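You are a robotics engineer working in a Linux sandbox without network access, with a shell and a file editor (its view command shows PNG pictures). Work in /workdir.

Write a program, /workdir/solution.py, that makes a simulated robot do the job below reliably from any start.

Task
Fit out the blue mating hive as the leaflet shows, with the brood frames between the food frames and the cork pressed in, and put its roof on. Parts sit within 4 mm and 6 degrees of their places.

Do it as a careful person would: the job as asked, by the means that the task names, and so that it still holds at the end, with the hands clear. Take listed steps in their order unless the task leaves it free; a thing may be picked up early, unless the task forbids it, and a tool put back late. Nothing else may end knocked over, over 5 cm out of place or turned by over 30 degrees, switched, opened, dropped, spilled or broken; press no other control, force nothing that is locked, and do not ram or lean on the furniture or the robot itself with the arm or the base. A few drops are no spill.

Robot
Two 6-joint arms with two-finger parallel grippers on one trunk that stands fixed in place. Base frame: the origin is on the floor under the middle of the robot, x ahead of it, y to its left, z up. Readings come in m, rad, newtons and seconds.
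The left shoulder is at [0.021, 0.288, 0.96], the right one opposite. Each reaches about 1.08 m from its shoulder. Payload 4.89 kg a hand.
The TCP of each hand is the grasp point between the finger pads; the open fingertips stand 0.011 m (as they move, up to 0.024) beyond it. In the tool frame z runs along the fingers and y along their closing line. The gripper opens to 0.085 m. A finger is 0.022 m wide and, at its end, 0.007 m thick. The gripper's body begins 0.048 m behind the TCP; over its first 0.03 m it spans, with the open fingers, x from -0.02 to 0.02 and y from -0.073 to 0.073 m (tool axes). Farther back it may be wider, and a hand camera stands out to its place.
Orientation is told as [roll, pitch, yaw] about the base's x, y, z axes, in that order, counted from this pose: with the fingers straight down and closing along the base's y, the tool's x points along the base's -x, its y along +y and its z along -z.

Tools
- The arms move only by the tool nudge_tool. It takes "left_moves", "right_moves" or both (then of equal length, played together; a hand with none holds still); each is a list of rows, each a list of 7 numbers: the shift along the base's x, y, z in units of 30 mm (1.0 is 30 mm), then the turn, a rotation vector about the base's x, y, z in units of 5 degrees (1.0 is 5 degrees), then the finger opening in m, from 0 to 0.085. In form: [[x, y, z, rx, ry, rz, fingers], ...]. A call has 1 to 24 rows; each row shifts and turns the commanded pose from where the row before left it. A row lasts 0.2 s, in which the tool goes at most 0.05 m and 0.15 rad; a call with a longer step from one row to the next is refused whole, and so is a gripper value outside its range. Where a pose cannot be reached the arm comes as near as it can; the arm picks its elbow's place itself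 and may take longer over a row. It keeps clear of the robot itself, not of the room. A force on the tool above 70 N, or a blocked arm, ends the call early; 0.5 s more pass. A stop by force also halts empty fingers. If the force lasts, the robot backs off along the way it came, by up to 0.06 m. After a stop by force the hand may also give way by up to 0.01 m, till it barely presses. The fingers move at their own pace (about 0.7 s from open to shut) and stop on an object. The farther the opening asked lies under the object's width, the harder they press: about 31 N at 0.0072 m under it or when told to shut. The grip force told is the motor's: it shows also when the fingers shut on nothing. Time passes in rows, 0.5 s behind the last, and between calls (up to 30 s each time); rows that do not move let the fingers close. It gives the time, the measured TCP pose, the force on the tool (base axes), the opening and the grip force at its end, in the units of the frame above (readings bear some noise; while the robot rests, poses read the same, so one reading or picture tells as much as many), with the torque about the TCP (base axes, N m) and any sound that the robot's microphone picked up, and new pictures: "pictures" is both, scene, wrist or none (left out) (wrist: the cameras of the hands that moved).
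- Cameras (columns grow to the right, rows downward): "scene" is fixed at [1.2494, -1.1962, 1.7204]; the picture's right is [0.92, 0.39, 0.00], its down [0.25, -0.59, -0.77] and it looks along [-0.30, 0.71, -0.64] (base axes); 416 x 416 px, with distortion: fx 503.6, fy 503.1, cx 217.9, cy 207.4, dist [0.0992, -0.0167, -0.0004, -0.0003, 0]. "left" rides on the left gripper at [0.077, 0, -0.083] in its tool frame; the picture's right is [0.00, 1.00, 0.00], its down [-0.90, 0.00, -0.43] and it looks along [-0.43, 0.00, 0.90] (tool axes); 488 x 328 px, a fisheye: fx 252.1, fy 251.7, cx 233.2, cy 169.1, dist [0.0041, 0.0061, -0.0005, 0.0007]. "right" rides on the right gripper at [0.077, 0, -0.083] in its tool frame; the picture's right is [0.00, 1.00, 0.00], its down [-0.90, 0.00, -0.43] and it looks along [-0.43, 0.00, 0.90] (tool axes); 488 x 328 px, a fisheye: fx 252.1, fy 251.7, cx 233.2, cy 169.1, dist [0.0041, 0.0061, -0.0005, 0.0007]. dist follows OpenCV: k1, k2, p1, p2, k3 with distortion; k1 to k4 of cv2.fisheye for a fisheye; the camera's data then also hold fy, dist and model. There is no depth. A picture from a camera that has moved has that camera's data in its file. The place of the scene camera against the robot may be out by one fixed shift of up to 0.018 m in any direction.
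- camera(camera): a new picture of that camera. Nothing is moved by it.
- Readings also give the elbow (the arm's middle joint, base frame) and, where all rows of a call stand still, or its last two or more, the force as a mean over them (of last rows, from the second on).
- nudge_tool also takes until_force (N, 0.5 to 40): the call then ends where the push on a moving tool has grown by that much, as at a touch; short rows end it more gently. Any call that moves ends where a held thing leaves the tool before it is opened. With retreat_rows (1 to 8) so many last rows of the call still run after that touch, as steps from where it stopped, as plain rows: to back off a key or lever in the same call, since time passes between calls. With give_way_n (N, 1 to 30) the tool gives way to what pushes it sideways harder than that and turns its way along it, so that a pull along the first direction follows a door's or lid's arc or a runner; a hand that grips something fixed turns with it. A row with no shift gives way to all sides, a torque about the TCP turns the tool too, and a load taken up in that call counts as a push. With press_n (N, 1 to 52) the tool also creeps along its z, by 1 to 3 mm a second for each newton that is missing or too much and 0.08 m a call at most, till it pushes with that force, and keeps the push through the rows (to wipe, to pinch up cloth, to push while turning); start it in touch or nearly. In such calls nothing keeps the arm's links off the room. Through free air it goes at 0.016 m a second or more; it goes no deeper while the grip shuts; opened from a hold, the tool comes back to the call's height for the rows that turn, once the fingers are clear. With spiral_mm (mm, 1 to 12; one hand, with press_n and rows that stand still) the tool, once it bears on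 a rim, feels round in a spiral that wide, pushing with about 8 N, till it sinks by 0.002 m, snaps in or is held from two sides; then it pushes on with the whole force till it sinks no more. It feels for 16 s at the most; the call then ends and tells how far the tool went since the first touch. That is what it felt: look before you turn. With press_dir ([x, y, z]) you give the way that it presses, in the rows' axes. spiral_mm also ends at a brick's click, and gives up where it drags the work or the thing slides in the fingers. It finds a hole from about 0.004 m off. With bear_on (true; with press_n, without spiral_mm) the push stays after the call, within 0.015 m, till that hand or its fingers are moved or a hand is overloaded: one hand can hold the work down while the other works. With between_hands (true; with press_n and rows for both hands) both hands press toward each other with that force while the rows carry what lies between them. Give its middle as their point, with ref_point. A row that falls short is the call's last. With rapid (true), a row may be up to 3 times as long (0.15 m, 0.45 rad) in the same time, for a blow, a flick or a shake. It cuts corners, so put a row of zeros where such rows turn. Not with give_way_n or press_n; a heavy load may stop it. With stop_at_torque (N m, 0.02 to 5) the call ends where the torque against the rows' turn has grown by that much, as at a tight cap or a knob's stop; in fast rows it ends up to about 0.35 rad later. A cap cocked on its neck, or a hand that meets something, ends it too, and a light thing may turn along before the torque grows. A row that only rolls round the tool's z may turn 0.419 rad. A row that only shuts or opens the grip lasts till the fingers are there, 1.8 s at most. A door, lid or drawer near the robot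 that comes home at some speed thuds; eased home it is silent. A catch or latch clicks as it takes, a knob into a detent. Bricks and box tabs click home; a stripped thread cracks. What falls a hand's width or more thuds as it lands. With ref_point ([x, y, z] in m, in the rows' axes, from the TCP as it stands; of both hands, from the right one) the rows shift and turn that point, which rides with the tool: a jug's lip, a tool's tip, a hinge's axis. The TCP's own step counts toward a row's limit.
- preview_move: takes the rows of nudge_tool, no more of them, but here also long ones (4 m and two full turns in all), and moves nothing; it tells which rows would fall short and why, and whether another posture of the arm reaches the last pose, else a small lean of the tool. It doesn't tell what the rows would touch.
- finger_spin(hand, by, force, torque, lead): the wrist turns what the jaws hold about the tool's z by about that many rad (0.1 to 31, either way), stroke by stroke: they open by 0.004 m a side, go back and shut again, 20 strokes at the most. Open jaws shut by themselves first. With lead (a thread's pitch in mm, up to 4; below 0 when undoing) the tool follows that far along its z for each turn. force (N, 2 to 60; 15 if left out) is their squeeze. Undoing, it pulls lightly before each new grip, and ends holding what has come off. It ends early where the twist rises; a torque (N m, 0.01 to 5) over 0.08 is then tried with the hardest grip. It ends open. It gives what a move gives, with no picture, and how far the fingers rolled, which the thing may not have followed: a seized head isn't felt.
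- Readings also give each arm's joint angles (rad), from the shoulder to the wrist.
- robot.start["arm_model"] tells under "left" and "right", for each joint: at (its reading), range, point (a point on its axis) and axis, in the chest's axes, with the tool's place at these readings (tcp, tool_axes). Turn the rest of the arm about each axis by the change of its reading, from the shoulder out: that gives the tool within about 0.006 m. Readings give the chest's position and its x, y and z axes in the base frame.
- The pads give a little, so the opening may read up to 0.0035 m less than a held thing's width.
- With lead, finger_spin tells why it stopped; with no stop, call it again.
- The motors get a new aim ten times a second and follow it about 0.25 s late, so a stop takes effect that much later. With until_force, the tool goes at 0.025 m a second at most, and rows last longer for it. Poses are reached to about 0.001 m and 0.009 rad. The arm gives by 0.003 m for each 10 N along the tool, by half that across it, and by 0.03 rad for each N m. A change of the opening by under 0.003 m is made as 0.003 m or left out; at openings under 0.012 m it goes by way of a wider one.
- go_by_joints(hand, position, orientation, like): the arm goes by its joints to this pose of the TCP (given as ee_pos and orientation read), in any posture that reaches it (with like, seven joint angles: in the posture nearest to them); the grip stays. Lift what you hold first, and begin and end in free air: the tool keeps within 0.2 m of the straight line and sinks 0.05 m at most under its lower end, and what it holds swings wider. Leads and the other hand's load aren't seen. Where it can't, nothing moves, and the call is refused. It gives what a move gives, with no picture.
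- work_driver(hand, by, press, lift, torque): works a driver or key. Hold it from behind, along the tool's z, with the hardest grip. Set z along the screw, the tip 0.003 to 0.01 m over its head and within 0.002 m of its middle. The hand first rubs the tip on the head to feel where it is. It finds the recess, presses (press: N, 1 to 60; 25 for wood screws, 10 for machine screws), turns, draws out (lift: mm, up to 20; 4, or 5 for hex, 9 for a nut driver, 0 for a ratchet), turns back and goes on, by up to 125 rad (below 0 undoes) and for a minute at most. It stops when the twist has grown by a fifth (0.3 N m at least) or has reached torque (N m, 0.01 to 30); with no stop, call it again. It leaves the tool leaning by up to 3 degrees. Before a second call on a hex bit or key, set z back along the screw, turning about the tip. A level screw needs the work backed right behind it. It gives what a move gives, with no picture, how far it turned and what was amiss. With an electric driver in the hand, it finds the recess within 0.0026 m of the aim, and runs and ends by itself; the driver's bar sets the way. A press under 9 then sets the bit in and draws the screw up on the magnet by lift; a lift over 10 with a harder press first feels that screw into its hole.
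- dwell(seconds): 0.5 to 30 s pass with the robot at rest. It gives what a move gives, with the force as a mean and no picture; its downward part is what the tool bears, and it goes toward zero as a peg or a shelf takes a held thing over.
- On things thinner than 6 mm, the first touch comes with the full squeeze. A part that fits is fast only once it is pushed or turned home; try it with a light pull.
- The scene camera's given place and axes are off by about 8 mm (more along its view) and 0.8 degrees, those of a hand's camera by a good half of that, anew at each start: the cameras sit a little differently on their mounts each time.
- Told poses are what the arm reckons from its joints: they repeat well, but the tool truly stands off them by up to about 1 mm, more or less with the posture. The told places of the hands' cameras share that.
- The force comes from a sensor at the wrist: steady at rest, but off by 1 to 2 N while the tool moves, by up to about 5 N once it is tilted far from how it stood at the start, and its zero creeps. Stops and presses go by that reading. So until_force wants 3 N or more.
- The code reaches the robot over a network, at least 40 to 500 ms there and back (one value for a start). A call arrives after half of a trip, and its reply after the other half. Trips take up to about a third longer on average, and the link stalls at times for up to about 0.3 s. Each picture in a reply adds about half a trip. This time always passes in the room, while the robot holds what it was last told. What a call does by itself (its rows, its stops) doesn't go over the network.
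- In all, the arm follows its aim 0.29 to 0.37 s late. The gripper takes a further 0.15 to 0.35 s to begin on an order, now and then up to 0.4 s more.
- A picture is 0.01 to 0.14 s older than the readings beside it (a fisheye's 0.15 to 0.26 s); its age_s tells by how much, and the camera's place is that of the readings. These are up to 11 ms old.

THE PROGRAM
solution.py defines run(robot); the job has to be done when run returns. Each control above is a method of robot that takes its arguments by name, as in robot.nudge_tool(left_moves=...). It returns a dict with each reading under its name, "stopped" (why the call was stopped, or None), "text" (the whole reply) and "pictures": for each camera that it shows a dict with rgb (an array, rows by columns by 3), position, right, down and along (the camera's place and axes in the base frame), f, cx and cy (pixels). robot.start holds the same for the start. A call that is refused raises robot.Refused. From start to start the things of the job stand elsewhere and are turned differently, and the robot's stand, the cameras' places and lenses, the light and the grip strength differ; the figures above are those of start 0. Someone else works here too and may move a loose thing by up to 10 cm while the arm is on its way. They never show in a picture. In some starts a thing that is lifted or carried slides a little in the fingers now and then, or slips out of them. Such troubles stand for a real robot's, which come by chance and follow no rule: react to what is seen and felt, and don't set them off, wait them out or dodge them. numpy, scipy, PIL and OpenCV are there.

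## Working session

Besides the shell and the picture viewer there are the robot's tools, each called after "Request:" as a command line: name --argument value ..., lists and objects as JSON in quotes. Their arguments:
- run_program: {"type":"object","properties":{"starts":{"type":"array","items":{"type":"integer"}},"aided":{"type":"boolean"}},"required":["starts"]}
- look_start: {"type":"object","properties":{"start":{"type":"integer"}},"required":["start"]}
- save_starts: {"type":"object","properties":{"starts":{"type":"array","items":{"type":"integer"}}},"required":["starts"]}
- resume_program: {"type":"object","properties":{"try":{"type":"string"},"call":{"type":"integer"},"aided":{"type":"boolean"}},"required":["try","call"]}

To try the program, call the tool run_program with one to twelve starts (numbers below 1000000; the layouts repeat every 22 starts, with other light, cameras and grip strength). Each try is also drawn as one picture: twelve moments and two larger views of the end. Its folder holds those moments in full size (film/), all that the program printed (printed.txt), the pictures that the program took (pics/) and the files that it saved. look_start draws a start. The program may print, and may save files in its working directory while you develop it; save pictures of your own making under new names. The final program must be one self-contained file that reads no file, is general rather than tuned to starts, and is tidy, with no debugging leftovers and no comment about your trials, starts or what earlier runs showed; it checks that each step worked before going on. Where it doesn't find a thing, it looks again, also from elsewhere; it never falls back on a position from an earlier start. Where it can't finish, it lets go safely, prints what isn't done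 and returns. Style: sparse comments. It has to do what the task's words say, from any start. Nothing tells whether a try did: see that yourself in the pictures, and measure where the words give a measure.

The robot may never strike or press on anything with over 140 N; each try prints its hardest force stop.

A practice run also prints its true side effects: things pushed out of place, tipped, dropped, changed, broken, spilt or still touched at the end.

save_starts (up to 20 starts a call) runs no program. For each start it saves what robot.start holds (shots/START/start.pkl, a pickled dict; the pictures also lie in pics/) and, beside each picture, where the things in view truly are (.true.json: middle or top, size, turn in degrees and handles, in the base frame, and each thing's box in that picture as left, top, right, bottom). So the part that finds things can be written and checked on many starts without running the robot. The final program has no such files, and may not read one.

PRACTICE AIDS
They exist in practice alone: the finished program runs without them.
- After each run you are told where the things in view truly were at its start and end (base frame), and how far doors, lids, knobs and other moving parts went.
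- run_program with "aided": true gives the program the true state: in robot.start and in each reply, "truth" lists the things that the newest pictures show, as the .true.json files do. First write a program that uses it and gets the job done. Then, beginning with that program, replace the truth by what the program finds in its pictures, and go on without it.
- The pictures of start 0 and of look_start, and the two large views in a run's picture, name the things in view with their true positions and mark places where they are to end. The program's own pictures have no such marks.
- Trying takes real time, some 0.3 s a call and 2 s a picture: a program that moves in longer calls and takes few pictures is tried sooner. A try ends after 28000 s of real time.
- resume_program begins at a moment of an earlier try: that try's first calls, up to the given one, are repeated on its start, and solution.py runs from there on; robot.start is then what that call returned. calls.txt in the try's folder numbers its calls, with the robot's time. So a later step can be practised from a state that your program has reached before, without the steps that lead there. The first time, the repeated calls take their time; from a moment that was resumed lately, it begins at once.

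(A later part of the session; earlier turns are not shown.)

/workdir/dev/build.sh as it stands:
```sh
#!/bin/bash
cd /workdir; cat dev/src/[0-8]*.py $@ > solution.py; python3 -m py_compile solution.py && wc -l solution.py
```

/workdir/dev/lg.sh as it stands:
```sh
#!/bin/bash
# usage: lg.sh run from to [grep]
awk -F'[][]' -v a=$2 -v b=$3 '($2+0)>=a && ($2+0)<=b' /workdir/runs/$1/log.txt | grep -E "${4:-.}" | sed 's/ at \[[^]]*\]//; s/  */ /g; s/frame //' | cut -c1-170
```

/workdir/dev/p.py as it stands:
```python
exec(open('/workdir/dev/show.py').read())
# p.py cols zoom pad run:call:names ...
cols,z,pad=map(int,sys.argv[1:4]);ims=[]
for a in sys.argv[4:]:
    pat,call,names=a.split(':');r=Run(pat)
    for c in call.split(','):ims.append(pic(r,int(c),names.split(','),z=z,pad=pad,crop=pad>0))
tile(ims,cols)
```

```bash
cd /workdir; dev/build.sh dev/debug.py; dev/lg.sh 025_start52 28 400 ' ! |TROUBLE|found|fetched|drag|regrip|set down|plan|HOPE' | head -90
```

```text
1611 solution.py
[37] found entrance slide True yaw -123.3 tilt 90.1 | err [0.1 0.7 0.6] dyaw 15.7 truetilt 90
[37] plan entrance slide w 28 grasp yaw 90 lean 50 tip [ 0. -7. 59.] seat yaw 0 0.1s
[37] plan entrance slide w 28 grasp yaw 90 lean 50 tip [ 0. -7. 59.] seat yaw 0 0.1s
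[39] attempt TROUBLE the entrance slide is no longer where it was
[49] found entrance slide True yaw -146.7 tilt 89.5 | err [-0.6 0.8 0.6] dyaw 1.3 truetilt 90
[49] plan entrance slide w 28 grasp yaw 90 lean 55 tip [ 0. -5.4 57.9] seat yaw 0 0.0s
[49] plan entrance slide w 28 grasp yaw 90 lean 55 tip [ 0. -5.4 57.9] seat yaw 0 0.0s
[57] ! stopped in row 2 (right hand): the held thing left the tool; [-0.4 0. 2.4] [ 716.1 -452.8 772.3] []
[57] attempt TROUBLE it slipped out of the fingers
[67] found entrance slide True yaw -121.6 tilt 88.8 | err [-0.2 0.7 0.5] dyaw 0.4 truetilt 90
[67] plan entrance slide w 28 grasp yaw 90 lean 55 tip [ 0. -3.7 56.7] seat yaw 0 0.0s
[71] ! stopped in row 14 (right hand): the force on the tool passed [ 0.8 -0.3 2.3] [ 755.5 -470.2 773.3] []
[72] dragged entrance slide [ 92.5 -76.4 0. ]
[72] attempt TROUBLE the entrance slide lies out of the way
[82] found entrance slide True yaw -121.3 tilt 88.9 | err [-0.5 1. 0.4] dyaw 1.7 truetilt 90
[82] plan NONE entrance slide 0.3s
[86] ! stopped in row 9 (right hand): the force on the tool passed [-0.5 0. 2.9] [ 757.3 -464.9 772.9] []
[87] dragged entrance slide [ 44.1 -40.7 0. ]
[87] attempt TROUBLE the entrance slide lies out of the way
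[97] found entrance slide True yaw -121.9 tilt 88.9 | err [-0.6 0.5 0.5] dyaw 1.1 truetilt 90
[97] plan NONE entrance slide 0.2s
[102] dragged entrance slide [ 29. -27.6 0. ]
[102] attempt TROUBLE the entrance slide lies out of the way
[112] found entrance slide True yaw -121.5 tilt 89.1 | err [-0.1 1.2 0.3] dyaw 1.5 truetilt 90
[112] plan entrance slide w 28 grasp yaw 90 lean 55 tip [ 0. -5.4 57.9] seat yaw 0 0.0s
[112] plan entrance slide w 28 grasp yaw 90 lean 55 tip [ 0. -5.4 57.9] seat yaw 0 0.0s
[121] fetched entrance slide True gap 28.1
[122] ! stopped in row 13 (right hand): the held thing left the tool [ 0. -1.2 -1.8] [ 784.8 -453.5 966.2] []
[122] attempt TROUBLE it slipped out of the fingers
[173] found entrance slide True yaw -39.9 tilt 36.5 | err [166.7 215.6 776.2] dyaw -77.9 truetilt 90
[173] plan entrance slide w 28 grasp yaw 90 lean 5 tip [ 0. -7. 59.] seat yaw 0 0.2s
[173] plan entrance slide w 28 grasp yaw 90 lean 5 tip [ 0. -7. 59.] seat yaw 0 0.2s
[175] attempt TROUBLE the entrance slide is no longer where it was
[222] found entrance slide True yaw -16.8 tilt 91.6 | err [260.4 114.9 765.4] dyaw -54.8 truetilt 90
[222] plan NONE entrance slide 0.0s
[222] plan NONE entrance slide 0.0s
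[224] attempt TROUBLE the entrance slide is no longer where it was
[272] found entrance slide True yaw -101.9 tilt 144.9 | err [196.3 159.2 785.5] dyaw 40.1 truetilt 90
[272] plan NONE entrance slide 0.0s
[272] plan NONE entrance slide 0.0s
[278] attempt TROUBLE the entrance slide was not gripped
[288] found entrance slide True yaw -45.9 tilt 25.3 | err [ 27.1 336.3 788.3] dyaw -83.9 truetilt 90
[288] plan NONE entrance slide 0.4s
[288] plan NONE entrance slide 0.4s
[289] attempt TROUBLE the entrance slide is no longer where it was
[333] found entrance slide True yaw -38.2 tilt 52.0 | err [218.7 144.6 786.4] dyaw -76.2 truetilt 90
[333] plan NONE entrance slide 0.0s
[333] plan NONE entrance slide 0.0s
[340] attempt TROUBLE the entrance slide was not gripped
[340] install HOPELESS the entrance slide was not gripped
```

Request:
run_program --starts '[52]' --aided true

```text
start 52: the program ran to its end; ended at 601 s after 245 calls; force stops 0; side effects: none; picture: runs/026_start52/film.png
truly, at the start (base frame, m): hive body middle [0.815, -0.343, 0.809], turned -47.0 degrees; frame feeder middle [0.721, -0.148, 0.813], turned -45.0 degrees; queen excluder middle [0.689, -0.116, 0.811], turned -45.0 degrees; food frame middle [0.581, -0.008, 0.814], turned -45.0 degrees; brood frame middle [0.636, -0.064, 0.814], turned -45.0 degrees; brood frame middle [0.664, -0.091, 0.814], turned -45.0 degrees; food frame middle [0.609, -0.036, 0.814], turned -45.0 degrees; feeder lid middle [0.646, -0.246, 0.764], turned -112.0 degrees; entrance slide middle [0.54, -0.165, 0.786], turned -45.0 degrees; inner cover middle [0.995, -0.628, 0.765], turned -49.0 degrees; queen cell holder middle [0.545, -0.253, 0.761], turned -107.0 degrees; hive roof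 middle [1.079, -0.423, 0.78], turned 42.0 degrees; vent cork middle [0.509, -0.085, 0.762], turned -45.0 degrees; frame rack middle [0.615, -0.12, 0.795], turned -45.0 degrees
truly, at the end (base frame, m): hive body middle [0.817, -0.342, 0.809], turned -47.0 degrees; frame feeder middle [0.779, -0.282, 0.817], turned -47.0 degrees; queen excluder middle [0.798, -0.302, 0.815], turned -47.0 degrees; food frame middle [0.876, -0.386, 0.818], turned -47.0 degrees; brood frame middle [0.854, -0.364, 0.818], turned -47.0 degrees; brood frame middle [0.833, -0.342, 0.818], turned -47.0 degrees; food frame middle [0.812, -0.318, 0.818], turned -47.0 degrees; feeder lid middle [0.779, -0.281, 0.856], turned -47.0 degrees; entrance slide middle [0.776, -0.38, 0.788], turned -46.0 degrees; inner cover middle [0.827, -0.333, 0.881], turned -47.0 degrees; queen cell holder middle [0.889, -0.353, 0.875], turned -156.0 degrees; hive roof middle [0.826, -0.333, 0.892], turned -48.0 degrees; vent cork middle [0.786, -0.289, 0.882], turned -86.0 degrees; frame rack middle [0.615, -0.12, 0.795], turned -45.0 degrees
```

```bash
cd /workdir; cat runs/025_start52/printed.txt | head; dev/lg.sh 025_start52 66 103 | grep -v match| cut -c1-200; ls runs/025_start52/film; grep -n '^7[0-2] \|^8[5-7] ' runs/025_start52/calls.txt
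```

```text
Stopped: the entrance slide was not gripped. Not fitted: entrance slide, feeder, feeder lid, queen excluder, first brood frame, second brood frame, first food frame, second food frame, inner cover, queen cell holder, cork, roof.
Traceback (most recent call last):
  File "solution.py", line 1607, in run
    pickle.dump(STATE['dumps'], open('dumps.pkl', 'wb'))
    ~~~~~~~~~~~^^^^^^^^^^^^^^^^^^^^^^^^^^^^^^^^^^^^^^^^^
_pickle.PicklingError: Can't pickle <class '<run_path>.Hold'>: import of module '<run_path>' failed
[67] rummage entrance slide r0.03 n4 23s 
[67] 0.66 True yaw -121.6 tilt 88.8 | err [-0.2 0.7 0.5] dyaw 0.4 truetilt 90 
[67] 0.66 True yaw -121.6 tilt 88.9 | err [-0.2 0.7 0.5] dyaw 0.4 truetilt 90
[67] found entrance slide True yaw -121.6 tilt 88.8 | err [-0.2 0.7 0.5] dyaw 0.4 truetilt 90
[67] plan entrance slide w 28 grasp yaw 90 lean 55 tip [ 0. -3.7 56.7] seat yaw 0 0.0s
[71] press [ 0.8 -0.3 2.3] [ 755.5 -470.2 773.3] 
[71] ! stopped in row 14 (right hand): the force on the tool passed [ 0.8 -0.3 2.3] [ 755.5 -470.2 773.3] []
[72] dragged entrance slide [ 92.5 -76.4 0. ]
[72] attempt TROUBLE the entrance slide lies out of the way
[78] rummage entrance slide r0.2 n4 58s 
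[78] 0.65 True yaw -122.2 tilt 89.8 | err [-0.7 1. 0.1] dyaw 0.8 truetilt 90 
[78] 0.35 True yaw 47.7 tilt 90.8 | err [-0.4 1.9 0.1] dyaw -9.3 truetilt 90
[82] rummage entrance slide r0.03 n4 26s 
[82] 0.63 True yaw -121.3 tilt 88.9 | err [-0.5 1. 0.4] dyaw 1.7 truetilt 90 
[82] 0.63 True yaw -121.3 tilt 88.9 | err [-0.5 1. 0.4] dyaw 1.7 truetilt 90
[82] found entrance slide True yaw -121.3 tilt 88.9 | err [-0.5 1. 0.4] dyaw 1.7 truetilt 90
[82] plan NONE entrance slide 0.3s
[86] press [-0.5 0. 2.9] [ 757.3 -464.9 772.9] 
[86] ! stopped in row 9 (right hand): the force on the tool passed [-0.5 0. 2.9] [ 757.3 -464.9 772.9] []
[87] dragged entrance slide [ 44.1 -40.7 0. ]
[87] attempt TROUBLE the entrance slide lies out of the way
[93] rummage entrance slide r0.2 n4 57s 
[93] 0.65 True yaw -121.6 tilt 89.3 | err [-0.6 0.3 0.2] dyaw 1.4 truetilt 90 
[93] 0.40 True yaw 57.3 tilt 90.6 | err [-0.8 0.3 0.2] dyaw 0.3 truetilt 90
[97] rummage entrance slide r0.03 n4 27s 
[97] 0.64 True yaw -121.9 tilt 88.9 | err [-0.6 0.5 0.5] dyaw 1.1 truetilt 90 
[97] 0.64 True yaw -121.9 tilt 88.9 | err [-0.6 0.5 0.5] dyaw 1.1 truetilt 90
[97] found entrance slide True yaw -121.9 tilt 88.9 | err [-0.6 0.5 0.5] dyaw 1.1 truetilt 90
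[97] plan NONE entrance slide 0.2s
[101] press [-1.4 1.6 12. ] [ 786.5 -489.9 772.8] 
[102] dragged entrance slide [ 29. -27.6 0. ]
[102] attempt TROUBLE the entrance slide lies out of the way
00_0s.png
01_58s.png
02_103s.png
03_181s.png
04_331s.png
05_561s.png
06_797s.png
07_1108s.png
08_1599s.png
09_1885s.png
10_2246s.png
11_2538s.png
70:70 426.5 s nudge_tool
71:71 429.7 s nudge_tool
72:72 431.4 s nudge_tool
85:85 537.6 s nudge_tool
86:86 540.0 s nudge_tool
87:87 541.7 s nudge_tool
```

Request:
run_program --starts '[132,133,134,135,136,137,138,139,140,141,142,143]' --aided true

```text
start 132: the program ran to its end; ended at 749 s after 287 calls; force stops 0; side effects: none; picture: runs/027_start132/film.png
truly, at the start (base frame, m): hive body middle [0.867, -0.251, 0.809], turned 109.0 degrees; frame feeder middle [0.721, -0.078, 0.813], turned -45.0 degrees; queen excluder middle [0.689, -0.045, 0.811], turned -45.0 degrees; food frame middle [0.581, 0.062, 0.814], turned -45.0 degrees; brood frame middle [0.636, 0.007, 0.814], turned -45.0 degrees; brood frame middle [0.664, -0.02, 0.814], turned -45.0 degrees; food frame middle [0.609, 0.035, 0.814], turned -45.0 degrees; feeder lid middle [0.643, -0.207, 0.763], turned -22.0 degrees; entrance slide middle [0.54, -0.094, 0.786], turned -45.0 degrees; inner cover middle [0.978, -0.548, 0.765], turned -48.0 degrees; queen cell holder middle [0.45, -0.058, 0.769], turned -98.0 degrees; hive roof middle [1.101, -0.437, 0.782], turned -48.0 degrees; vent cork middle [0.509, -0.014, 0.762], turned -45.0 degrees; frame rack middle [0.615, -0.049, 0.795], turned -45.0 degrees
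truly, at the end (base frame, m): hive body middle [0.865, -0.252, 0.809], turned 109.0 degrees; frame feeder middle [0.875, -0.322, 0.817], turned 109.0 degrees; queen excluder middle [0.867, -0.296, 0.815], turned 109.0 degrees; food frame middle [0.83, -0.188, 0.818], turned 109.0 degrees; brood frame middle [0.84, -0.217, 0.818], turned 109.0 degrees; brood frame middle [0.849, -0.246, 0.818], turned 109.0 degrees; food frame middle [0.86, -0.275, 0.818], turned 109.0 degrees; feeder lid middle [0.875, -0.322, 0.856], turned 110.0 degrees; entrance slide middle [0.917, -0.233, 0.788], turned 109.0 degrees; inner cover middle [0.852, -0.256, 0.881], turned 109.0 degrees; queen cell holder middle [0.804, -0.213, 0.875], turned 12.0 degrees; hive roof middle [0.852, -0.255, 0.892], turned -71.0 degrees; vent cork middle [0.872, -0.312, 0.882], turned 95.0 degrees; frame rack middle [0.615, -0.049, 0.795], turned -45.0 degrees

start 133: the program ran to its end; ended at 1317 s after 363 calls; force stops 0; side effects: none; picture: runs/027_start133/film.png
truly, at the start (base frame, m): hive body middle [0.851, -0.188, 0.809], turned 147.0 degrees; frame feeder middle [0.721, -0.078, 0.813], turned -45.0 degrees; queen excluder middle [0.689, -0.045, 0.811], turned -45.0 degrees; food frame middle [0.581, 0.062, 0.814], turned -45.0 degrees; brood frame middle [0.636, 0.007, 0.814], turned -45.0 degrees; brood frame middle [0.664, -0.02, 0.814], turned -45.0 degrees; food frame middle [0.609, 0.035, 0.814], turned -45.0 degrees; feeder lid middle [0.6, -0.199, 0.764], turned 145.0 degrees; entrance slide middle [0.54, -0.094, 0.786], turned -45.0 degrees; inner cover middle [1.065, -0.603, 0.765], turned -23.0 degrees; queen cell holder middle [0.614,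 -0.097, 0.769], turned 24.0 degrees; hive roof middle [1.13, -0.45, 0.782], turned -23.0 degrees; vent cork middle [0.509, -0.014, 0.762], turned -45.0 degrees; frame rack middle [0.615, -0.049, 0.795], turned -45.0 degrees
truly, at the end (base frame, m): hive body middle [0.85, -0.188, 0.809], turned 147.0 degrees; frame feeder middle [0.901, -0.238, 0.817], turned 147.0 degrees; queen excluder middle [0.879, -0.222, 0.815], turned 147.0 degrees; food frame middle [0.783, -0.159, 0.818], turned 147.0 degrees; brood frame middle [0.835, -0.193, 0.818], turned 147.0 degrees; brood frame middle [0.809, -0.177, 0.818], turned -33.0 degrees; food frame middle [0.861, -0.21, 0.818], turned 146.0 degrees; feeder lid middle [0.901, -0.237, 0.856], turned 146.0 degrees; entrance slide middle [0.881, -0.141, 0.788], turned 146.0 degrees; inner cover middle [0.843, -0.199, 0.881], turned 147.0 degrees; queen cell holder middle [0.779, -0.194, 0.875], turned -174.0 degrees; hive roof middle [0.844, -0.2, 0.892], turned -34.0 degrees; vent cork middle [0.893, -0.232, 0.882], turned 102.0 degrees; frame rack middle [0.615, -0.049, 0.795], turned -45.0 degrees

start 134: the program ran to its end; ended at 630 s after 244 calls; force stops 0; side effects: none; picture: runs/027_start134/film.png
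truly, at the start (base frame, m): hive body middle [0.84, -0.268, 0.809], turned -164.0 degrees; frame feeder middle [0.686, -0.113, 0.813], turned -45.0 degrees; queen excluder middle [0.653, -0.08, 0.811], turned -45.0 degrees; food frame middle [0.546, 0.027, 0.814], turned -45.0 degrees; brood frame middle [0.601, -0.028, 0.814], turned -45.0 degrees; brood frame middle [0.629, -0.056, 0.814], turned -45.0 degrees; food frame middle [0.573, -0.001, 0.814], turned -45.0 degrees; feeder lid middle [0.546, -0.236, 0.764], turned 110.0 degrees; entrance slide middle [0.504, -0.129, 0.786], turned -45.0 degrees; inner cover middle [0.921, -0.577, 0.765], turned 115.0 degrees; queen cell holder middle [0.624, -0.172, 0.769], turned -56.0 degrees; hive roof middle [1.079, -0.476, 0.782], turned -49.0 degrees; vent cork middle [0.474, -0.049, 0.762], turned -45.0 degrees; frame rack middle [0.58, -0.085, 0.795], turned -45.0 degrees
truly, at the end (base frame, m): hive body middle [0.841, -0.27, 0.809], turned -164.0 degrees; frame feeder middle [0.911, -0.263, 0.817], turned -163.0 degrees; queen excluder middle [0.886, -0.27, 0.815], turned -164.0 degrees; food frame middle [0.775, -0.303, 0.818], turned -164.0 degrees; brood frame middle [0.805, -0.294, 0.818], turned -164.0 degrees; brood frame middle [0.835, -0.285, 0.818], turned -164.0 degrees; food frame middle [0.864, -0.276, 0.818], turned -164.0 degrees; feeder lid middle [0.911, -0.263, 0.856], turned -164.0 degrees; entrance slide middle [0.824, -0.217, 0.788], turned -164.0 degrees; inner cover middle [0.844, -0.283, 0.881], turned -163.0 degrees; queen cell holder middle [0.799, -0.33, 0.875], turned 140.0 degrees; hive roof middle [0.844, -0.283, 0.892], turned 17.0 degrees; vent cork middle [0.902, -0.266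, 0.882], turned 154.0 degrees; frame rack middle [0.58, -0.085, 0.795], turned -45.0 degrees

start 135: the program ran to its end; ended at 806 s after 286 calls; force stops 0; side effects: none; picture: runs/027_start135/film.png
truly, at the start (base frame, m): hive body middle [0.862, -0.239, 0.809], turned 157.0 degrees; frame feeder middle [0.704, -0.073, 0.813], turned -44.0 degrees; queen excluder middle [0.671, -0.041, 0.811], turned -44.0 degrees; food frame middle [0.561, 0.064, 0.814], turned -44.0 degrees; brood frame middle [0.617, 0.01, 0.814], turned -44.0 degrees; brood frame middle [0.646, -0.017, 0.814], turned -44.0 degrees; food frame middle [0.589, 0.037, 0.814], turned -44.0 degrees; feeder lid middle [0.542, -0.16, 0.764], turned -33.0 degrees; entrance slide middle [0.523, -0.093, 0.786], turned -44.0 degrees; inner cover middle [0.957, -0.573, 0.765], turned -38.0 degrees; queen cell holder middle [0.54, -0.06, 0.769], turned -168.0 degrees; hive roof middle [1.11, -0.457, 0.782], turned -49.0 degrees; vent cork middle [0.491, -0.014, 0.762], turned -44.0 degrees; frame rack middle [0.597, -0.047, 0.795], turned -44.0 degrees
truly, at the end (base frame, m): hive body middle [0.861, -0.241, 0.809], turned 157.0 degrees; frame feeder middle [0.92, -0.28, 0.817], turned 157.0 degrees; queen excluder middle [0.895, -0.269, 0.815], turned 157.0 degrees; food frame middle [0.79, -0.224, 0.818], turned 157.0 degrees; brood frame middle [0.819, -0.236, 0.818], turned 157.0 degrees; brood frame middle [0.847, -0.25, 0.818], turned 157.0 degrees; food frame middle [0.876, -0.26, 0.818], turned 157.0 degrees; feeder lid middle [0.919, -0.28, 0.856], turned -23.0 degrees; entrance slide middle [0.884, -0.189, 0.788], turned 157.0 degrees; inner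 cover middle [0.857, -0.252, 0.881], turned 157.0 degrees; queen cell holder middle [0.791, -0.26, 0.875], turned 5.0 degrees; hive roof middle [0.856, -0.253, 0.892], turned -23.0 degrees; vent cork middle [0.912, -0.276, 0.882], turned 115.0 degrees; frame rack middle [0.597, -0.047, 0.795], turned -44.0 degrees

start 136: the program ran to its end; ended at 807 s after 275 calls; force stops 0; side effects: none; picture: runs/027_start136/film.png
truly, at the start (base frame, m): hive body middle [0.835, -0.276, 0.809], turned 17.0 degrees; frame feeder middle [0.724, -0.077, 0.813], turned -40.0 degrees; queen excluder middle [0.688, -0.048, 0.811], turned -40.0 degrees; food frame middle [0.571, 0.049, 0.814], turned -40.0 degrees; brood frame middle [0.631, -0.001, 0.814], turned -40.0 degrees; brood frame middle [0.662, -0.026, 0.814], turned -40.0 degrees; food frame middle [0.601, 0.024, 0.814], turned -40.0 degrees; feeder lid middle [0.633, -0.207, 0.764], turned -159.0 degrees; entrance slide middle [0.545, -0.111, 0.786], turned -40.0 degrees; inner cover middle [1.018, -0.594, 0.765], turned -36.0 degrees; queen cell holder middle [0.451, -0.063, 0.769], turned 89.0 degrees; hive roof middle [1.116, -0.46, 0.782], turned -36.0 degrees; vent cork middle [0.507, -0.034, 0.762], turned -40.0 degrees; frame rack middle [0.616, -0.059, 0.795], turned -40.0 degrees
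truly, at the end (base frame, m): hive body middle [0.834, -0.274, 0.809], turned 17.0 degrees; frame feeder middle [0.763, -0.282, 0.817], turned 17.0 degrees; queen excluder middle [0.789, -0.274, 0.815], turned 17.0 degrees; food frame middle [0.899, -0.241, 0.818], turned 17.0 degrees; brood frame middle [0.869, -0.249, 0.818], turned 17.0 degrees; brood frame middle [0.839, -0.259, 0.818], turned 17.0 degrees; food frame middle [0.81, -0.268, 0.818], turned 17.0 degrees; feeder lid middle [0.763, -0.282, 0.856], turned -163.0 degrees; entrance slide middle [0.85, -0.328, 0.788], turned 17.0 degrees; inner cover middle [0.831, -0.262, 0.881], turned 17.0 degrees; queen cell holder middle [0.876, -0.214, 0.875], turned 103.0 degrees; hive roof middle [0.832, -0.262, 0.892], turned 17.0 degrees; vent cork middle [0.773, -0.279, 0.882], turned -24.0 degrees; frame rack middle [0.616, -0.059, 0.795], turned -40.0 degrees

start 137: the program ran to its end; ended at 1496 s after 340 calls; force stops 0; side effects: none; picture: runs/027_start137/film.png
truly, at the start (base frame, m): hive body middle [0.768, -0.356, 0.809], turned 64.0 degrees; frame feeder middle [0.654, -0.161, 0.813], turned -42.0 degrees; queen excluder middle [0.62, -0.13, 0.811], turned -42.0 degrees; food frame middle [0.507, -0.028, 0.814], turned -42.0 degrees; brood frame middle [0.565, -0.08, 0.814], turned -42.0 degrees; brood frame middle [0.594, -0.107, 0.814], turned -42.0 degrees; food frame middle [0.536, -0.054, 0.814], turned -42.0 degrees; feeder lid middle [0.567, -0.247, 0.764], turned -23.0 degrees; entrance slide middle [0.473, -0.186, 0.786], turned -42.0 degrees; inner cover middle [0.935, -0.664, 0.765], turned 128.0 degrees; queen cell holder middle [0.525, -0.198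, 0.769], turned 162.0 degrees; hive roof middle [1.097, -0.504, 0.782], turned -26.0 degrees; vent cork middle [0.439, -0.108, 0.762], turned -42.0 degrees; frame rack middle [0.547, -0.138, 0.795], turned -42.0 degrees
truly, at the end (base frame, m): hive body middle [0.767, -0.355, 0.809], turned 64.0 degrees; frame feeder middle [0.725, -0.412, 0.817], turned 64.0 degrees; queen excluder middle [0.736, -0.389, 0.815], turned 64.0 degrees; food frame middle [0.787, -0.285, 0.818], turned 64.0 degrees; brood frame middle [0.773, -0.313, 0.818], turned 64.0 degrees; brood frame middle [0.759, -0.341, 0.818], turned 64.0 degrees; food frame middle [0.745, -0.368, 0.818], turned 64.0 degrees; feeder lid middle [0.725, -0.411, 0.856], turned 64.0 degrees; entrance slide middle [0.817, -0.379, 0.788], turned 64.0 degrees; inner cover middle [0.755, -0.349, 0.881], turned 64.0 degrees; queen cell holder middle [0.614, -0.179, 0.761], turned 115.0 degrees; hive roof middle [1.097, -0.504, 0.782], turned -26.0 degrees; vent cork middle [0.439, -0.108, 0.762], turned -42.0 degrees; frame rack middle [0.547, -0.138, 0.795], turned -42.0 degrees
Stopped: no grip reaches the queen cell holder. Not fitted: queen cell holder, cork, roof.

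start 138: the program ran to its end; ended at 860 s after 313 calls; force stops 0; side effects: none; picture: runs/027_start138/film.png
truly, at the start (base frame, m): hive body middle [0.795, -0.306, 0.809], turned 117.0 degrees; frame feeder middle [0.686, -0.113, 0.813], turned -45.0 degrees; queen excluder middle [0.653, -0.08, 0.811], turned -45.0 degrees; food frame middle [0.546, 0.027, 0.814], turned -45.0 degrees; brood frame middle [0.601, -0.028, 0.814], turned -45.0 degrees; brood frame middle [0.629, -0.056, 0.814], turned -45.0 degrees; food frame middle [0.573, -0.001, 0.814], turned -45.0 degrees; feeder lid middle [0.521, -0.236, 0.762], turned 163.0 degrees; entrance slide middle [0.504, -0.129, 0.786], turned -45.0 degrees; inner cover middle [0.941, -0.561, 0.765], turned -46.0 degrees; queen cell holder middle [0.485, -0.157, 0.769], turned -121.0 degrees; hive roof middle [1.091, -0.444, 0.782], turned -36.0 degrees; vent cork middle [0.474, -0.049, 0.762], turned -45.0 degrees; frame rack middle [0.58, -0.085, 0.795], turned -45.0 degrees
truly, at the end (base frame, m): hive body middle [0.792, -0.306, 0.809], turned 118.0 degrees; frame feeder middle [0.813, -0.375, 0.817], turned 118.0 degrees; queen excluder middle [0.799, -0.351, 0.815], turned 118.0 degrees; food frame middle [0.748, -0.249, 0.818], turned 118.0 degrees; brood frame middle [0.762, -0.276, 0.818], turned 117.0 degrees; brood frame middle [0.776, -0.304, 0.818], turned 118.0 degrees; food frame middle [0.79, -0.331, 0.818], turned 117.0 degrees; feeder lid middle [0.813, -0.375, 0.856], turned -62.0 degrees; entrance slide middle [0.842, -0.281, 0.788], turned 117.0 degrees; inner cover middle [0.781, -0.313, 0.881], turned 117.0 degrees; queen cell holder middle [0.727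, -0.278, 0.875], turned 1.0 degrees; hive roof middle [0.782, -0.312, 0.892], turned -62.0 degrees; vent cork middle [0.809, -0.366, 0.882], turned 84.0 degrees; frame rack middle [0.58, -0.085, 0.795], turned -45.0 degrees

start 139: the program ran to its end; ended at 647 s after 256 calls; force stops 0; side effects: none; picture: runs/027_start139/film.png
truly, at the start (base frame, m): hive body middle [0.857, -0.16, 0.809], turned 82.0 degrees; frame feeder middle [0.733, -0.03, 0.813], turned -46.0 degrees; queen excluder middle [0.701, 0.003, 0.811], turned -46.0 degrees; food frame middle [0.595, 0.111, 0.814], turned -46.0 degrees; brood frame middle [0.649, 0.056, 0.814], turned -46.0 degrees; brood frame middle [0.677, 0.028, 0.814], turned -46.0 degrees; food frame middle [0.622, 0.084, 0.814], turned -46.0 degrees; feeder lid middle [0.595, -0.169, 0.762], turned 131.0 degrees; entrance slide middle [0.551, -0.044, 0.786], turned -46.0 degrees; inner cover middle [1.007, -0.481, 0.765], turned -61.0 degrees; queen cell holder middle [0.563, -0.096, 0.769], turned -97.0 degrees; hive roof middle [1.099, -0.284, 0.782], turned -50.0 degrees; vent cork middle [0.522, 0.036, 0.762], turned -46.0 degrees; frame rack middle [0.628, -0.001, 0.795], turned -46.0 degrees
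truly, at the end (base frame, m): hive body middle [0.857, -0.16, 0.809], turned 82.0 degrees; frame feeder middle [0.835, -0.227, 0.817], turned 82.0 degrees; queen excluder middle [0.838, -0.2, 0.815], turned 82.0 degrees; food frame middle [0.853, -0.087, 0.818], turned 82.0 degrees; brood frame middle [0.845, -0.148, 0.818], turned 82.0 degrees; brood frame middle [0.849, -0.118, 0.818], turned 82.0 degrees; food frame middle [0.841, -0.179, 0.818], turned 82.0 degrees; feeder lid middle [0.835, -0.228, 0.856], turned 82.0 degrees; entrance slide middle [0.912, -0.168, 0.788], turned 82.0 degrees; inner cover middle [0.843, -0.159, 0.881], turned 82.0 degrees; queen cell holder middle [0.819, -0.099, 0.875], turned -15.0 degrees; hive roof middle [0.843, -0.159, 0.892], turned -98.0 degrees; vent cork middle [0.835, -0.218, 0.882], turned 38.0 degrees

start 140: the program ran to its end; ended at 670 s after 270 calls; force stops 0; side effects: none; picture: runs/027_start140/film.png
truly, at the start (base frame, m): hive body middle [0.815, -0.343, 0.809], turned -47.0 degrees; frame feeder middle [0.721, -0.148, 0.813], turned -45.0 degrees; queen excluder middle [0.689, -0.116, 0.811], turned -45.0 degrees; food frame middle [0.581, -0.008, 0.814], turned -45.0 degrees; brood frame middle [0.636, -0.064, 0.814], turned -45.0 degrees; brood frame middle [0.664, -0.091, 0.814], turned -45.0 degrees; food frame middle [0.609, -0.036, 0.814], turned -45.0 degrees; feeder lid middle [0.646, -0.246, 0.764], turned -112.0 degrees; entrance slide middle [0.54, -0.165, 0.786], turned -45.0 degrees; inner cover middle [0.995, -0.628, 0.765], turned -49.0 degrees; queen cell holder middle [0.545, -0.253, 0.761], turned -107.0 degrees; hive roof middle [1.079, -0.423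, 0.78], turned 42.0 degrees; vent cork middle [0.509, -0.085, 0.762], turned -45.0 degrees; frame rack middle [0.615, -0.12, 0.795], turned -45.0 degrees
truly, at the end (base frame, m): hive body middle [0.816, -0.344, 0.809], turned -47.0 degrees; frame feeder middle [0.778, -0.283, 0.817], turned -47.0 degrees; queen excluder middle [0.795, -0.303, 0.815], turned -47.0 degrees; food frame middle [0.874, -0.388, 0.818], turned -47.0 degrees; brood frame middle [0.853, -0.365, 0.818], turned -47.0 degrees; brood frame middle [0.832, -0.343, 0.818], turned -47.0 degrees; food frame middle [0.811, -0.32, 0.818], turned -48.0 degrees; feeder lid middle [0.778, -0.283, 0.856], turned -47.0 degrees; entrance slide middle [0.775, -0.381, 0.788], turned -48.0 degrees; inner cover middle [0.826, -0.335, 0.881], turned -48.0 degrees; queen cell holder middle [0.888, -0.355, 0.875], turned -155.0 degrees; hive roof middle [0.825, -0.336, 0.892], turned -48.0 degrees; vent cork middle [0.785, -0.291, 0.882], turned -90.0 degrees; frame rack middle [0.615, -0.12, 0.795], turned -45.0 degrees

start 141: the program ran to its end; ended at 643 s after 239 calls; force stops 0; side effects: none; picture: runs/027_start141/film.png
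truly, at the start (base frame, m): hive body middle [0.801, -0.268, 0.809], turned -84.0 degrees; frame feeder middle [0.721, -0.078, 0.813], turned -45.0 degrees; queen excluder middle [0.689, -0.045, 0.811], turned -45.0 degrees; food frame middle [0.581, 0.062, 0.814], turned -45.0 degrees; brood frame middle [0.636, 0.007, 0.814], turned -45.0 degrees; brood frame middle [0.664, -0.021, 0.814], turned -45.0 degrees; food frame middle [0.609, 0.035, 0.814], turned -45.0 degrees; feeder lid middle [0.59, -0.183, 0.764], turned -173.0 degrees; entrance slide middle [0.54, -0.094, 0.786], turned -45.0 degrees; inner cover middle [0.968, -0.546, 0.765], turned -47.0 degrees; queen cell holder middle [0.66, -0.141, 0.769], turned -55.0 degrees; hive roof middle [1.103, -0.371, 0.781], turned 136.0 degrees; vent cork middle [0.509, -0.014, 0.762], turned -45.0 degrees; frame rack middle [0.615, -0.049, 0.795], turned -45.0 degrees
truly, at the end (base frame, m): hive body middle [0.801, -0.268, 0.809], turned -85.0 degrees; frame feeder middle [0.807, -0.198, 0.817], turned -85.0 degrees; queen excluder middle [0.81, -0.225, 0.815], turned -85.0 degrees; food frame middle [0.821, -0.339, 0.818], turned -85.0 degrees; brood frame middle [0.818, -0.308, 0.818], turned -84.0 degrees; brood frame middle [0.814, -0.278, 0.818], turned -85.0 degrees; food frame middle [0.812, -0.246, 0.818], turned -85.0 degrees; feeder lid middle [0.807, -0.198, 0.856], turned -85.0 degrees; entrance slide middle [0.746, -0.274, 0.788], turned -85.0 degrees; inner cover middle [0.815, -0.268, 0.881], turned -85.0 degrees; queen cell holder middle [0.853, -0.321, 0.875], turned -140.0 degrees; hive roof middle [0.815, -0.268, 0.892], turned 95.0 degrees; vent cork middle [0.809, -0.208, 0.882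], turned -127.0 degrees; frame rack middle [0.615, -0.049, 0.795], turned -45.0 degrees

start 142: the program ran to its end; ended at 1807 s after 305 calls; force stops 12, the hardest at 110 N; side effects: none; picture: runs/027_start142/film.png
truly, at the start (base frame, m): hive body middle [0.883, -0.209, 0.809], turned 34.0 degrees; frame feeder middle [0.721, -0.078, 0.813], turned -45.0 degrees; queen excluder middle [0.689, -0.045, 0.811], turned -45.0 degrees; food frame middle [0.581, 0.062, 0.814], turned -45.0 degrees; brood frame middle [0.636, 0.007, 0.814], turned -45.0 degrees; brood frame middle [0.664, -0.02, 0.814], turned -45.0 degrees; food frame middle [0.609, 0.035, 0.814], turned -45.0 degrees; feeder lid middle [0.581, -0.14, 0.764], turned -41.0 degrees; entrance slide middle [0.54, -0.094, 0.786], turned -45.0 degrees; inner cover middle [0.94, -0.515, 0.765], turned 140.0 degrees; queen cell holder middle [0.458, -0.037, 0.769], turned -49.0 degrees; hive roof middle [1.089, -0.35, 0.78], turned 163.0 degrees; vent cork middle [0.526, -0.011, 0.762], turned 20.0 degrees; frame rack middle [0.615, -0.049, 0.795], turned -45.0 degrees
truly, at the end (base frame, m): hive body middle [0.887, -0.212, 0.809], turned 36.0 degrees; frame feeder middle [0.823, -0.242, 0.817], turned 37.0 degrees; queen excluder middle [0.845, -0.227, 0.815], turned 36.0 degrees; food frame middle [0.572, -0.072, 0.814], turned -42.0 degrees; brood frame middle [0.913, -0.178, 0.818], turned 36.0 degrees; brood frame middle [0.888, -0.196, 0.818], turned 36.0 degrees; food frame middle [0.659, -0.191, 0.763], turned -132.0 degrees; feeder lid middle [0.823, -0.242, 0.856], turned -143.0 degrees; entrance slide middle [0.92, -0.257, 0.788], turned 36.0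 degrees; inner cover middle [0.94, -0.515, 0.765], turned 140.0 degrees; queen cell holder middle [0.449, -0.176, 0.769], turned -47.0 degrees; hive roof middle [1.089, -0.35, 0.78], turned 163.0 degrees; vent cork middle [0.517, -0.148, 0.762], turned 23.0 degrees; frame rack middle [0.61, -0.181, 0.795], turned -42.0 degrees
Stopped: the arm did not get where it was sent. Not fitted: first food frame, second food frame, inner cover, queen cell holder, cork, roof.

start 143: the program ran to its end; ended at 818 s after 279 calls; force stops 0; side effects: none; picture: runs/027_start143/film.png
truly, at the start (base frame, m): hive body middle [0.818, -0.24, 0.809], turned 49.0 degrees; frame feeder middle [0.758, -0.044, 0.813], turned -44.0 degrees; queen excluder middle [0.725, -0.012, 0.811], turned -44.0 degrees; food frame middle [0.616, 0.094, 0.814], turned -44.0 degrees; brood frame middle [0.672, 0.039, 0.814], turned -44.0 degrees; brood frame middle [0.7, 0.012, 0.814], turned -44.0 degrees; food frame middle [0.644, 0.067, 0.814], turned -44.0 degrees; feeder lid middle [0.677, -0.169, 0.764], turned 82.0 degrees; entrance slide middle [0.576, -0.063, 0.786], turned -44.0 degrees; inner cover middle [0.977, -0.449, 0.765], turned -39.0 degrees; queen cell holder middle [0.538, -0.066, 0.769], turned 81.0 degrees; hive roof middle [1.101, -0.347, 0.782], turned -39.0 degrees; vent cork middle [0.545, 0.017, 0.762], turned -44.0 degrees; frame rack middle [0.651, -0.017, 0.795], turned -44.0 degrees
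truly, at the end (base frame, m): hive body middle [0.817, -0.24, 0.809], turned 49.0 degrees; frame feeder middle [0.762, -0.285, 0.817], turned 50.0 degrees; queen excluder middle [0.78, -0.264, 0.815], turned 49.0 degrees; food frame middle [0.854, -0.177, 0.818], turned 49.0 degrees; brood frame middle [0.834, -0.2, 0.818], turned 49.0 degrees; brood frame middle [0.813, -0.223, 0.818], turned 49.0 degrees; food frame middle [0.793, -0.247, 0.818], turned 50.0 degrees; feeder lid middle [0.761, -0.284, 0.856], turned -130.0 degrees; entrance slide middle [0.859, -0.276, 0.788], turned 49.0 degrees; inner cover middle [0.807, -0.231, 0.881], turned 49.0 degrees; queen cell holder middle [0.819, -0.167, 0.875], turned 132.0 degrees; hive roof middle [0.807, -0.232, 0.892], turned -131.0 degrees; vent cork middle [0.768, -0.277, 0.882], turned 7.0 degrees
```

```bash
cd /workdir; python3 dev/sum.py 027 | cut -c1-220; dev/lg.sh 027_start142 130 400 ' ! |TROUBLE|found|fetched|drag|regrip|set down|plan|HOPE|SEATED|rack' | head -70
```

```text
027_start132 |ensl 33 24 OOR@30 |fe 0 |feli 1 |quex 30 29 30 7 -0 |fibrfr -0 |sebrfr 29 28 4 6 8 1 |fifofr 0 |sefofr -0 |inco 1 |quceho -0 |co 2 pT |ro -0 DONE
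027_start133 |ensl 23 |fe 0 |feli 3 NS@63 <<the feeder lid does not sit right@63>> |feli 6 0 |quex -1 |fibrfr -0 |sebrfr <<it slipped out of the fingers@135>> found@187(e2,t34) |sebrfr -1 |fifofr 6 -1 |sefofr 4 0 noplan 
027_start134 |ensl 24 |fe 0 |feli -0 |quex 0 |fibrfr -0 |sebrfr 5 5 0 |fifofr 0 |sefofr 0 |inco 1 |quceho -0 |co 2 pT |ro 0 DONE
027_start135 |ensl 24 |fe 6 0 |feli 7 0 |quex 1 |fibrfr -1 |sebrfr <<it slipped out of the fingers@118>> found@134(e1,t0) |sebrfr -0 |fifofr 1 |sefofr 1 |inco -0 |quceho -0 |co 1 pT noplan drag <<the roof lies out of the
027_start136 |ensl 24 |fe 0 |feli -0 |quex -1 |fibrfr -0 <<it slipped out of the fingers@106>> found@120(e3,t0) |sebrfr 2 |fifofr 5 10 7 1 |sefofr 1 |inco 0 |quceho 2 |co 1 pT noplan drag <<the roof lies out of the way@2
027_start137 |ensl 24 |fe 6 5 7 0 |feli 7 1 |quex 0 |fibrfr 0 |sebrfr 0 |fifofr 0 |sefofr 1 |inco 0 <<the queen cell holder is no longer where it was@186>> found@199(e2,t73) noplan noplan <<no grip reaches the queen cell
027_start138 |ensl 25 |fe 0 |feli 0 |quex 5 5 6 5 0 |fibrfr -1 |sebrfr 3 3 7 4 -1 |fifofr 1 |sefofr 3 0 |inco 0 |quceho -0 <<the cork was not gripped@236>> found@248(e1,t0) |co 1 pT noplan drag <<the roof lies out of the
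027_start139 |ensl 24 |fe -0 |feli 1 |quex 30 31 30 0 |fibrfr 0 |sebrfr -1 |fifofr 1 |sefofr -0 |inco 2 |quceho -2 |co 1 pT |ro 0 DONE
027_start140 |ensl 24 |fe -1 |feli 1 |quex -0 |fibrfr 4 -2 |sebrfr -1 |fifofr 28 29 30 -1 |sefofr 0 |inco 0 |quceho 0 |co 9 6 8 8 3 pT |ro 0 DONE
027_start141 |ensl 24 |fe 0 |feli 1 |quex 0 |fibrfr -1 |sebrfr -0 |fifofr 0 |sefofr 5 0 |inco 1 |quceho -0 |co 4 pT drag <<the roof lies out of the way@219>> |ro 0 DONE
027_start142 |ensl 24 |fe -0 |feli 1 |quex 0 |fibrfr 0 |sebrfr 1 |fifofr <<it slipped out of the fingers@119>> found@136(e1,t26) noplan noplan drag <<no grip reaches the first food frame@141>> found@190(e2,t89) noplan no
027_start143 found@18(e1,t0) |ensl 25 |fe -0 |feli 1 |quex 0 |fibrfr 5 1 |sebrfr 0 |fifofr 6 1 |sefofr 1 <<the inner cover is no longer where it was@174>> |inco -1 |quceho -0 |co 1 pT noplan drag <<the roof lies out of t
[136] found first food True yaw 47.1 tilt 26.9 | err [ 1.3 1.2 -0.4] dyaw 0.1 truetilt 26
[136] plan NONE first food 2.0s
[136] plan NONE first food 1.7s
[141] dragged first food [101.4 64.2 0. ]
[141] attempt TROUBLE no grip reaches the first food frame
[163] match rack False score 0.03 yaw -44.7 tilt 0.1 | err [-98.6 -42. 0.5] dyaw -15.7 truetilt 0
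[163] match rack True score 0.38 yaw -29.4 tilt 0.2 | err [ 0.1 0.9 -0.3] dyaw -0.4 truetilt 0
[190] found first food True yaw 58.6 tilt 90.3 | err [ 1.3 1.5 -0.3] dyaw 0.6 truetilt 89
[190] plan NONE first food 0.0s
[190] plan NONE first food 0.0s
[196] dragged first food [ -36.7 -114.3 0. ]
[196] attempt TROUBLE no grip reaches the first food frame
[205] found first food True yaw 60.0 tilt 89.2 | err [ 0.1 0.5 -0.3] dyaw 1.0 truetilt 89
[205] plan NONE first food 0.0s
[211] dragged first food [-27.5 -29.1 0. ]
[211] attempt TROUBLE the first food lies out of the way
[219] found first food True yaw 60.0 tilt 89.9 | err [ 0.9 1.2 -0.6] dyaw 0.0 truetilt 89
[219] plan NONE first food 0.1s
[219] plan NONE first food 0.1s
[224] dragged first food [-83.9 -85.7 0. ]
[224] attempt TROUBLE no grip reaches the first food frame
[233] found first food True yaw 45.6 tilt 90.1 | err [ 0.8 1.2 -0.3] dyaw -0.4 truetilt 89
[233] plan first food w 30 grasp yaw 0 lean 45 tip [-0.7 0. 17.7] seat yaw 0 0.0s
[233] plan first food w 30 grasp yaw 0 lean 45 tip [-0.7 0. 17.7] seat yaw 0 0.0s
[235] ! stopped in row 1 (right hand): the force on the tool passed [-4.5 0.4 8.3] [ 685.2 -154.1 838.9] []
[236] ! stopped in row 1 (right hand): the force on the tool passed [-8.6 -0.1 7.9] [ 685.9 -154.3 839.3] []
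[237] attempt TROUBLE the fingers met something at the first food frame
[245] found first food True yaw 46.7 tilt 90.0 | err [ 0.5 0.9 -0.5] dyaw 0.7 truetilt 89
[245] plan first food w 30 grasp yaw 0 lean 45 tip [-0.7 0. 17.7] seat yaw 0 0.1s
[245] plan first food w 30 grasp yaw 0 lean 45 tip [-0.7 0. 17.7] seat yaw 0 0.1s
[247] ! stopped in row 1 (right hand): the force on the tool passed [-7.2 0. 8.3] [ 688.5 -152.4 839. ] []
[248] ! stopped in row 1 (right hand): the force on the tool passed [-7.3 -0.1 6.2] [ 688.8 -152.5 839.5] []
[249] attempt TROUBLE the fingers met something at the first food frame
[257] found first food True yaw 47.1 tilt 90.2 | err [ 1.2 1.4 -0.3] dyaw 0.1 truetilt 89
[257] plan first food w 30 grasp yaw 0 lean 45 tip [-0.7 0. 17.7] seat yaw 0 0.1s
[257] plan first food w 30 grasp yaw 0 lean 45 tip [-0.7 0. 17.7] seat yaw 0 0.1s
[258] ! stopped in row 17 (right hand): the force on the tool passed [-2.8 1.2 1.8] [ 688.2 -151.5 842.6] []
[258] attempt TROUBLE the arm did not get where it was sent
[266] found first food True yaw 47.0 tilt 90.2 | err [ 1.4 1.3 -0.2] dyaw -0.0 truetilt 89
[266] plan first food w 30 grasp yaw 0 lean 45 tip [-0.7 0. 17.7] seat yaw 0 0.1s
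[266] plan first food w 30 grasp yaw 0 lean 45 tip [-0.7 0. 17.7] seat yaw 0 0.1s
[268] ! stopped in row 1 (right hand): the force on the tool passed [-5.4 -2.2 5.9] [ 691.5 -151.4 839.3] []
[269] ! stopped in row 1 (right hand): the force on the tool passed [-7.4 -1.3 6.9] [ 693. -150.7 839.2] []
[270] attempt TROUBLE the fingers met something at the first food frame
[278] found first food True yaw 47.5 tilt 90.1 | err [ 1. 1.1 -0.5] dyaw 0.5 truetilt 89
[278] plan first food w 30 grasp yaw 0 lean 45 tip [-0.7 0. 17.7] seat yaw 0 0.1s
[278] plan first food w 30 grasp yaw 0 lean 45 tip [-0.7 0. 17.7] seat yaw 0 0.1s
[280] ! stopped in row 1 (right hand): the force on the tool passed [-6. -1.6 9.7] [ 694.5 -148.1 839.2] []
[281] ! stopped in row 1 (right hand): the force on the tool passed [-7.5 -1.5 6.5] [ 695.4 -148.1 839.3] []
[282] attempt TROUBLE the fingers met something at the first food frame
[290] found first food True yaw 48.0 tilt 90.0 | err [ 0.8 1.5 -0.3] dyaw -0.0 truetilt 89
[290] plan first food w 30 grasp yaw 0 lean 50 tip [-0.8 0. 17.6] seat yaw 0 0.1s
[290] plan first food w 30 grasp yaw 0 lean 50 tip [-0.8 0. 17.6] seat yaw 0 0.1s
[292] ! stopped in row 1 (right hand): the force on the tool passed [-5.7 -2.1 6.5] [ 697.1 -148. 836.9] []
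[294] ! stopped in row 2 (right hand): the force on the tool passed [-7.7 -1.2 4.8] [ 697.7 -147.5 836.6] []
[294] attempt TROUBLE the fingers met something at the first food frame
[303] found first food True yaw 48.4 tilt 90.0 | err [ 0.4 1.3 -0.6] dyaw 0.4 truetilt 89
[303] plan first food w 30 grasp yaw 0 lean 50 tip [-0.8 0. 17.6] seat yaw 0 0.1s
[303] plan first food w 30 grasp yaw 0 lean 50 tip [-0.8 0. 17.6] seat yaw 0 0.1s
[304] ! stopped in row 16 (right hand): the force on the tool passed [-2.6 -0.3 -1.4] [ 697. -146.6 840.6] []
[304] attempt TROUBLE the arm did not get where it was sent
[304] install HOPELESS the arm did not get where it was sent
```

```bash
cd /workdir; dev/lg.sh 027_start142 108 121 | grep -v 'match hive'; python3 dev/p.py 3 1 0 027_start142:133,136:food 027_start142:188,190:food 027_start142:233,234:food 2>&1 | tail -3
```

```text
[108] lower stopped True part-seat [ 0.2 -0.4 0.6] force [1. 0.4 0.2]
[111] match second brood True score 0.42 yaw 33.9 tilt 1.1 | err [-0. 0.5 0.7] dyaw -0.1 truetilt 0
[111] SEATED second brood 2.5 [-1.7 -0.5 0.8]
[112] match first food True score 0.36 yaw -44.6 tilt 1.1 | err [-0.7 -2. 3.3] dyaw 0.4 truetilt 0
[112] plan first food w 30 grasp yaw 180 lean 0 tip [-0. 0. 10.] seat yaw 0 0.1s
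[112] plan first food w 30 grasp yaw 180 lean 0 tip [-0. 0. 10.] seat yaw 0 0.1s
[113] match first food True score 0.42 yaw -44.9 tilt 1.2 | err [ 0.6 -0.5 1.9] dyaw 0.1 truetilt 0
[113] match first food True score 0.38 yaw -44.8 tilt 1.2 | err [ 0.2 -0.3 1.4] dyaw 0.2 truetilt 0
[118] fetched first food True gap 29.9
[119] ! stopped in row 17 (right hand): the held thing left the tool [ 0.2 -0.2 -0.4] [ 699.7 -53. 1000.3] []
[119] attempt TROUBLE it slipped out of the fingers
  File "<string>", line 65, in pic
  File "<string>", line 57, in get
IndexError: list index out of range
```

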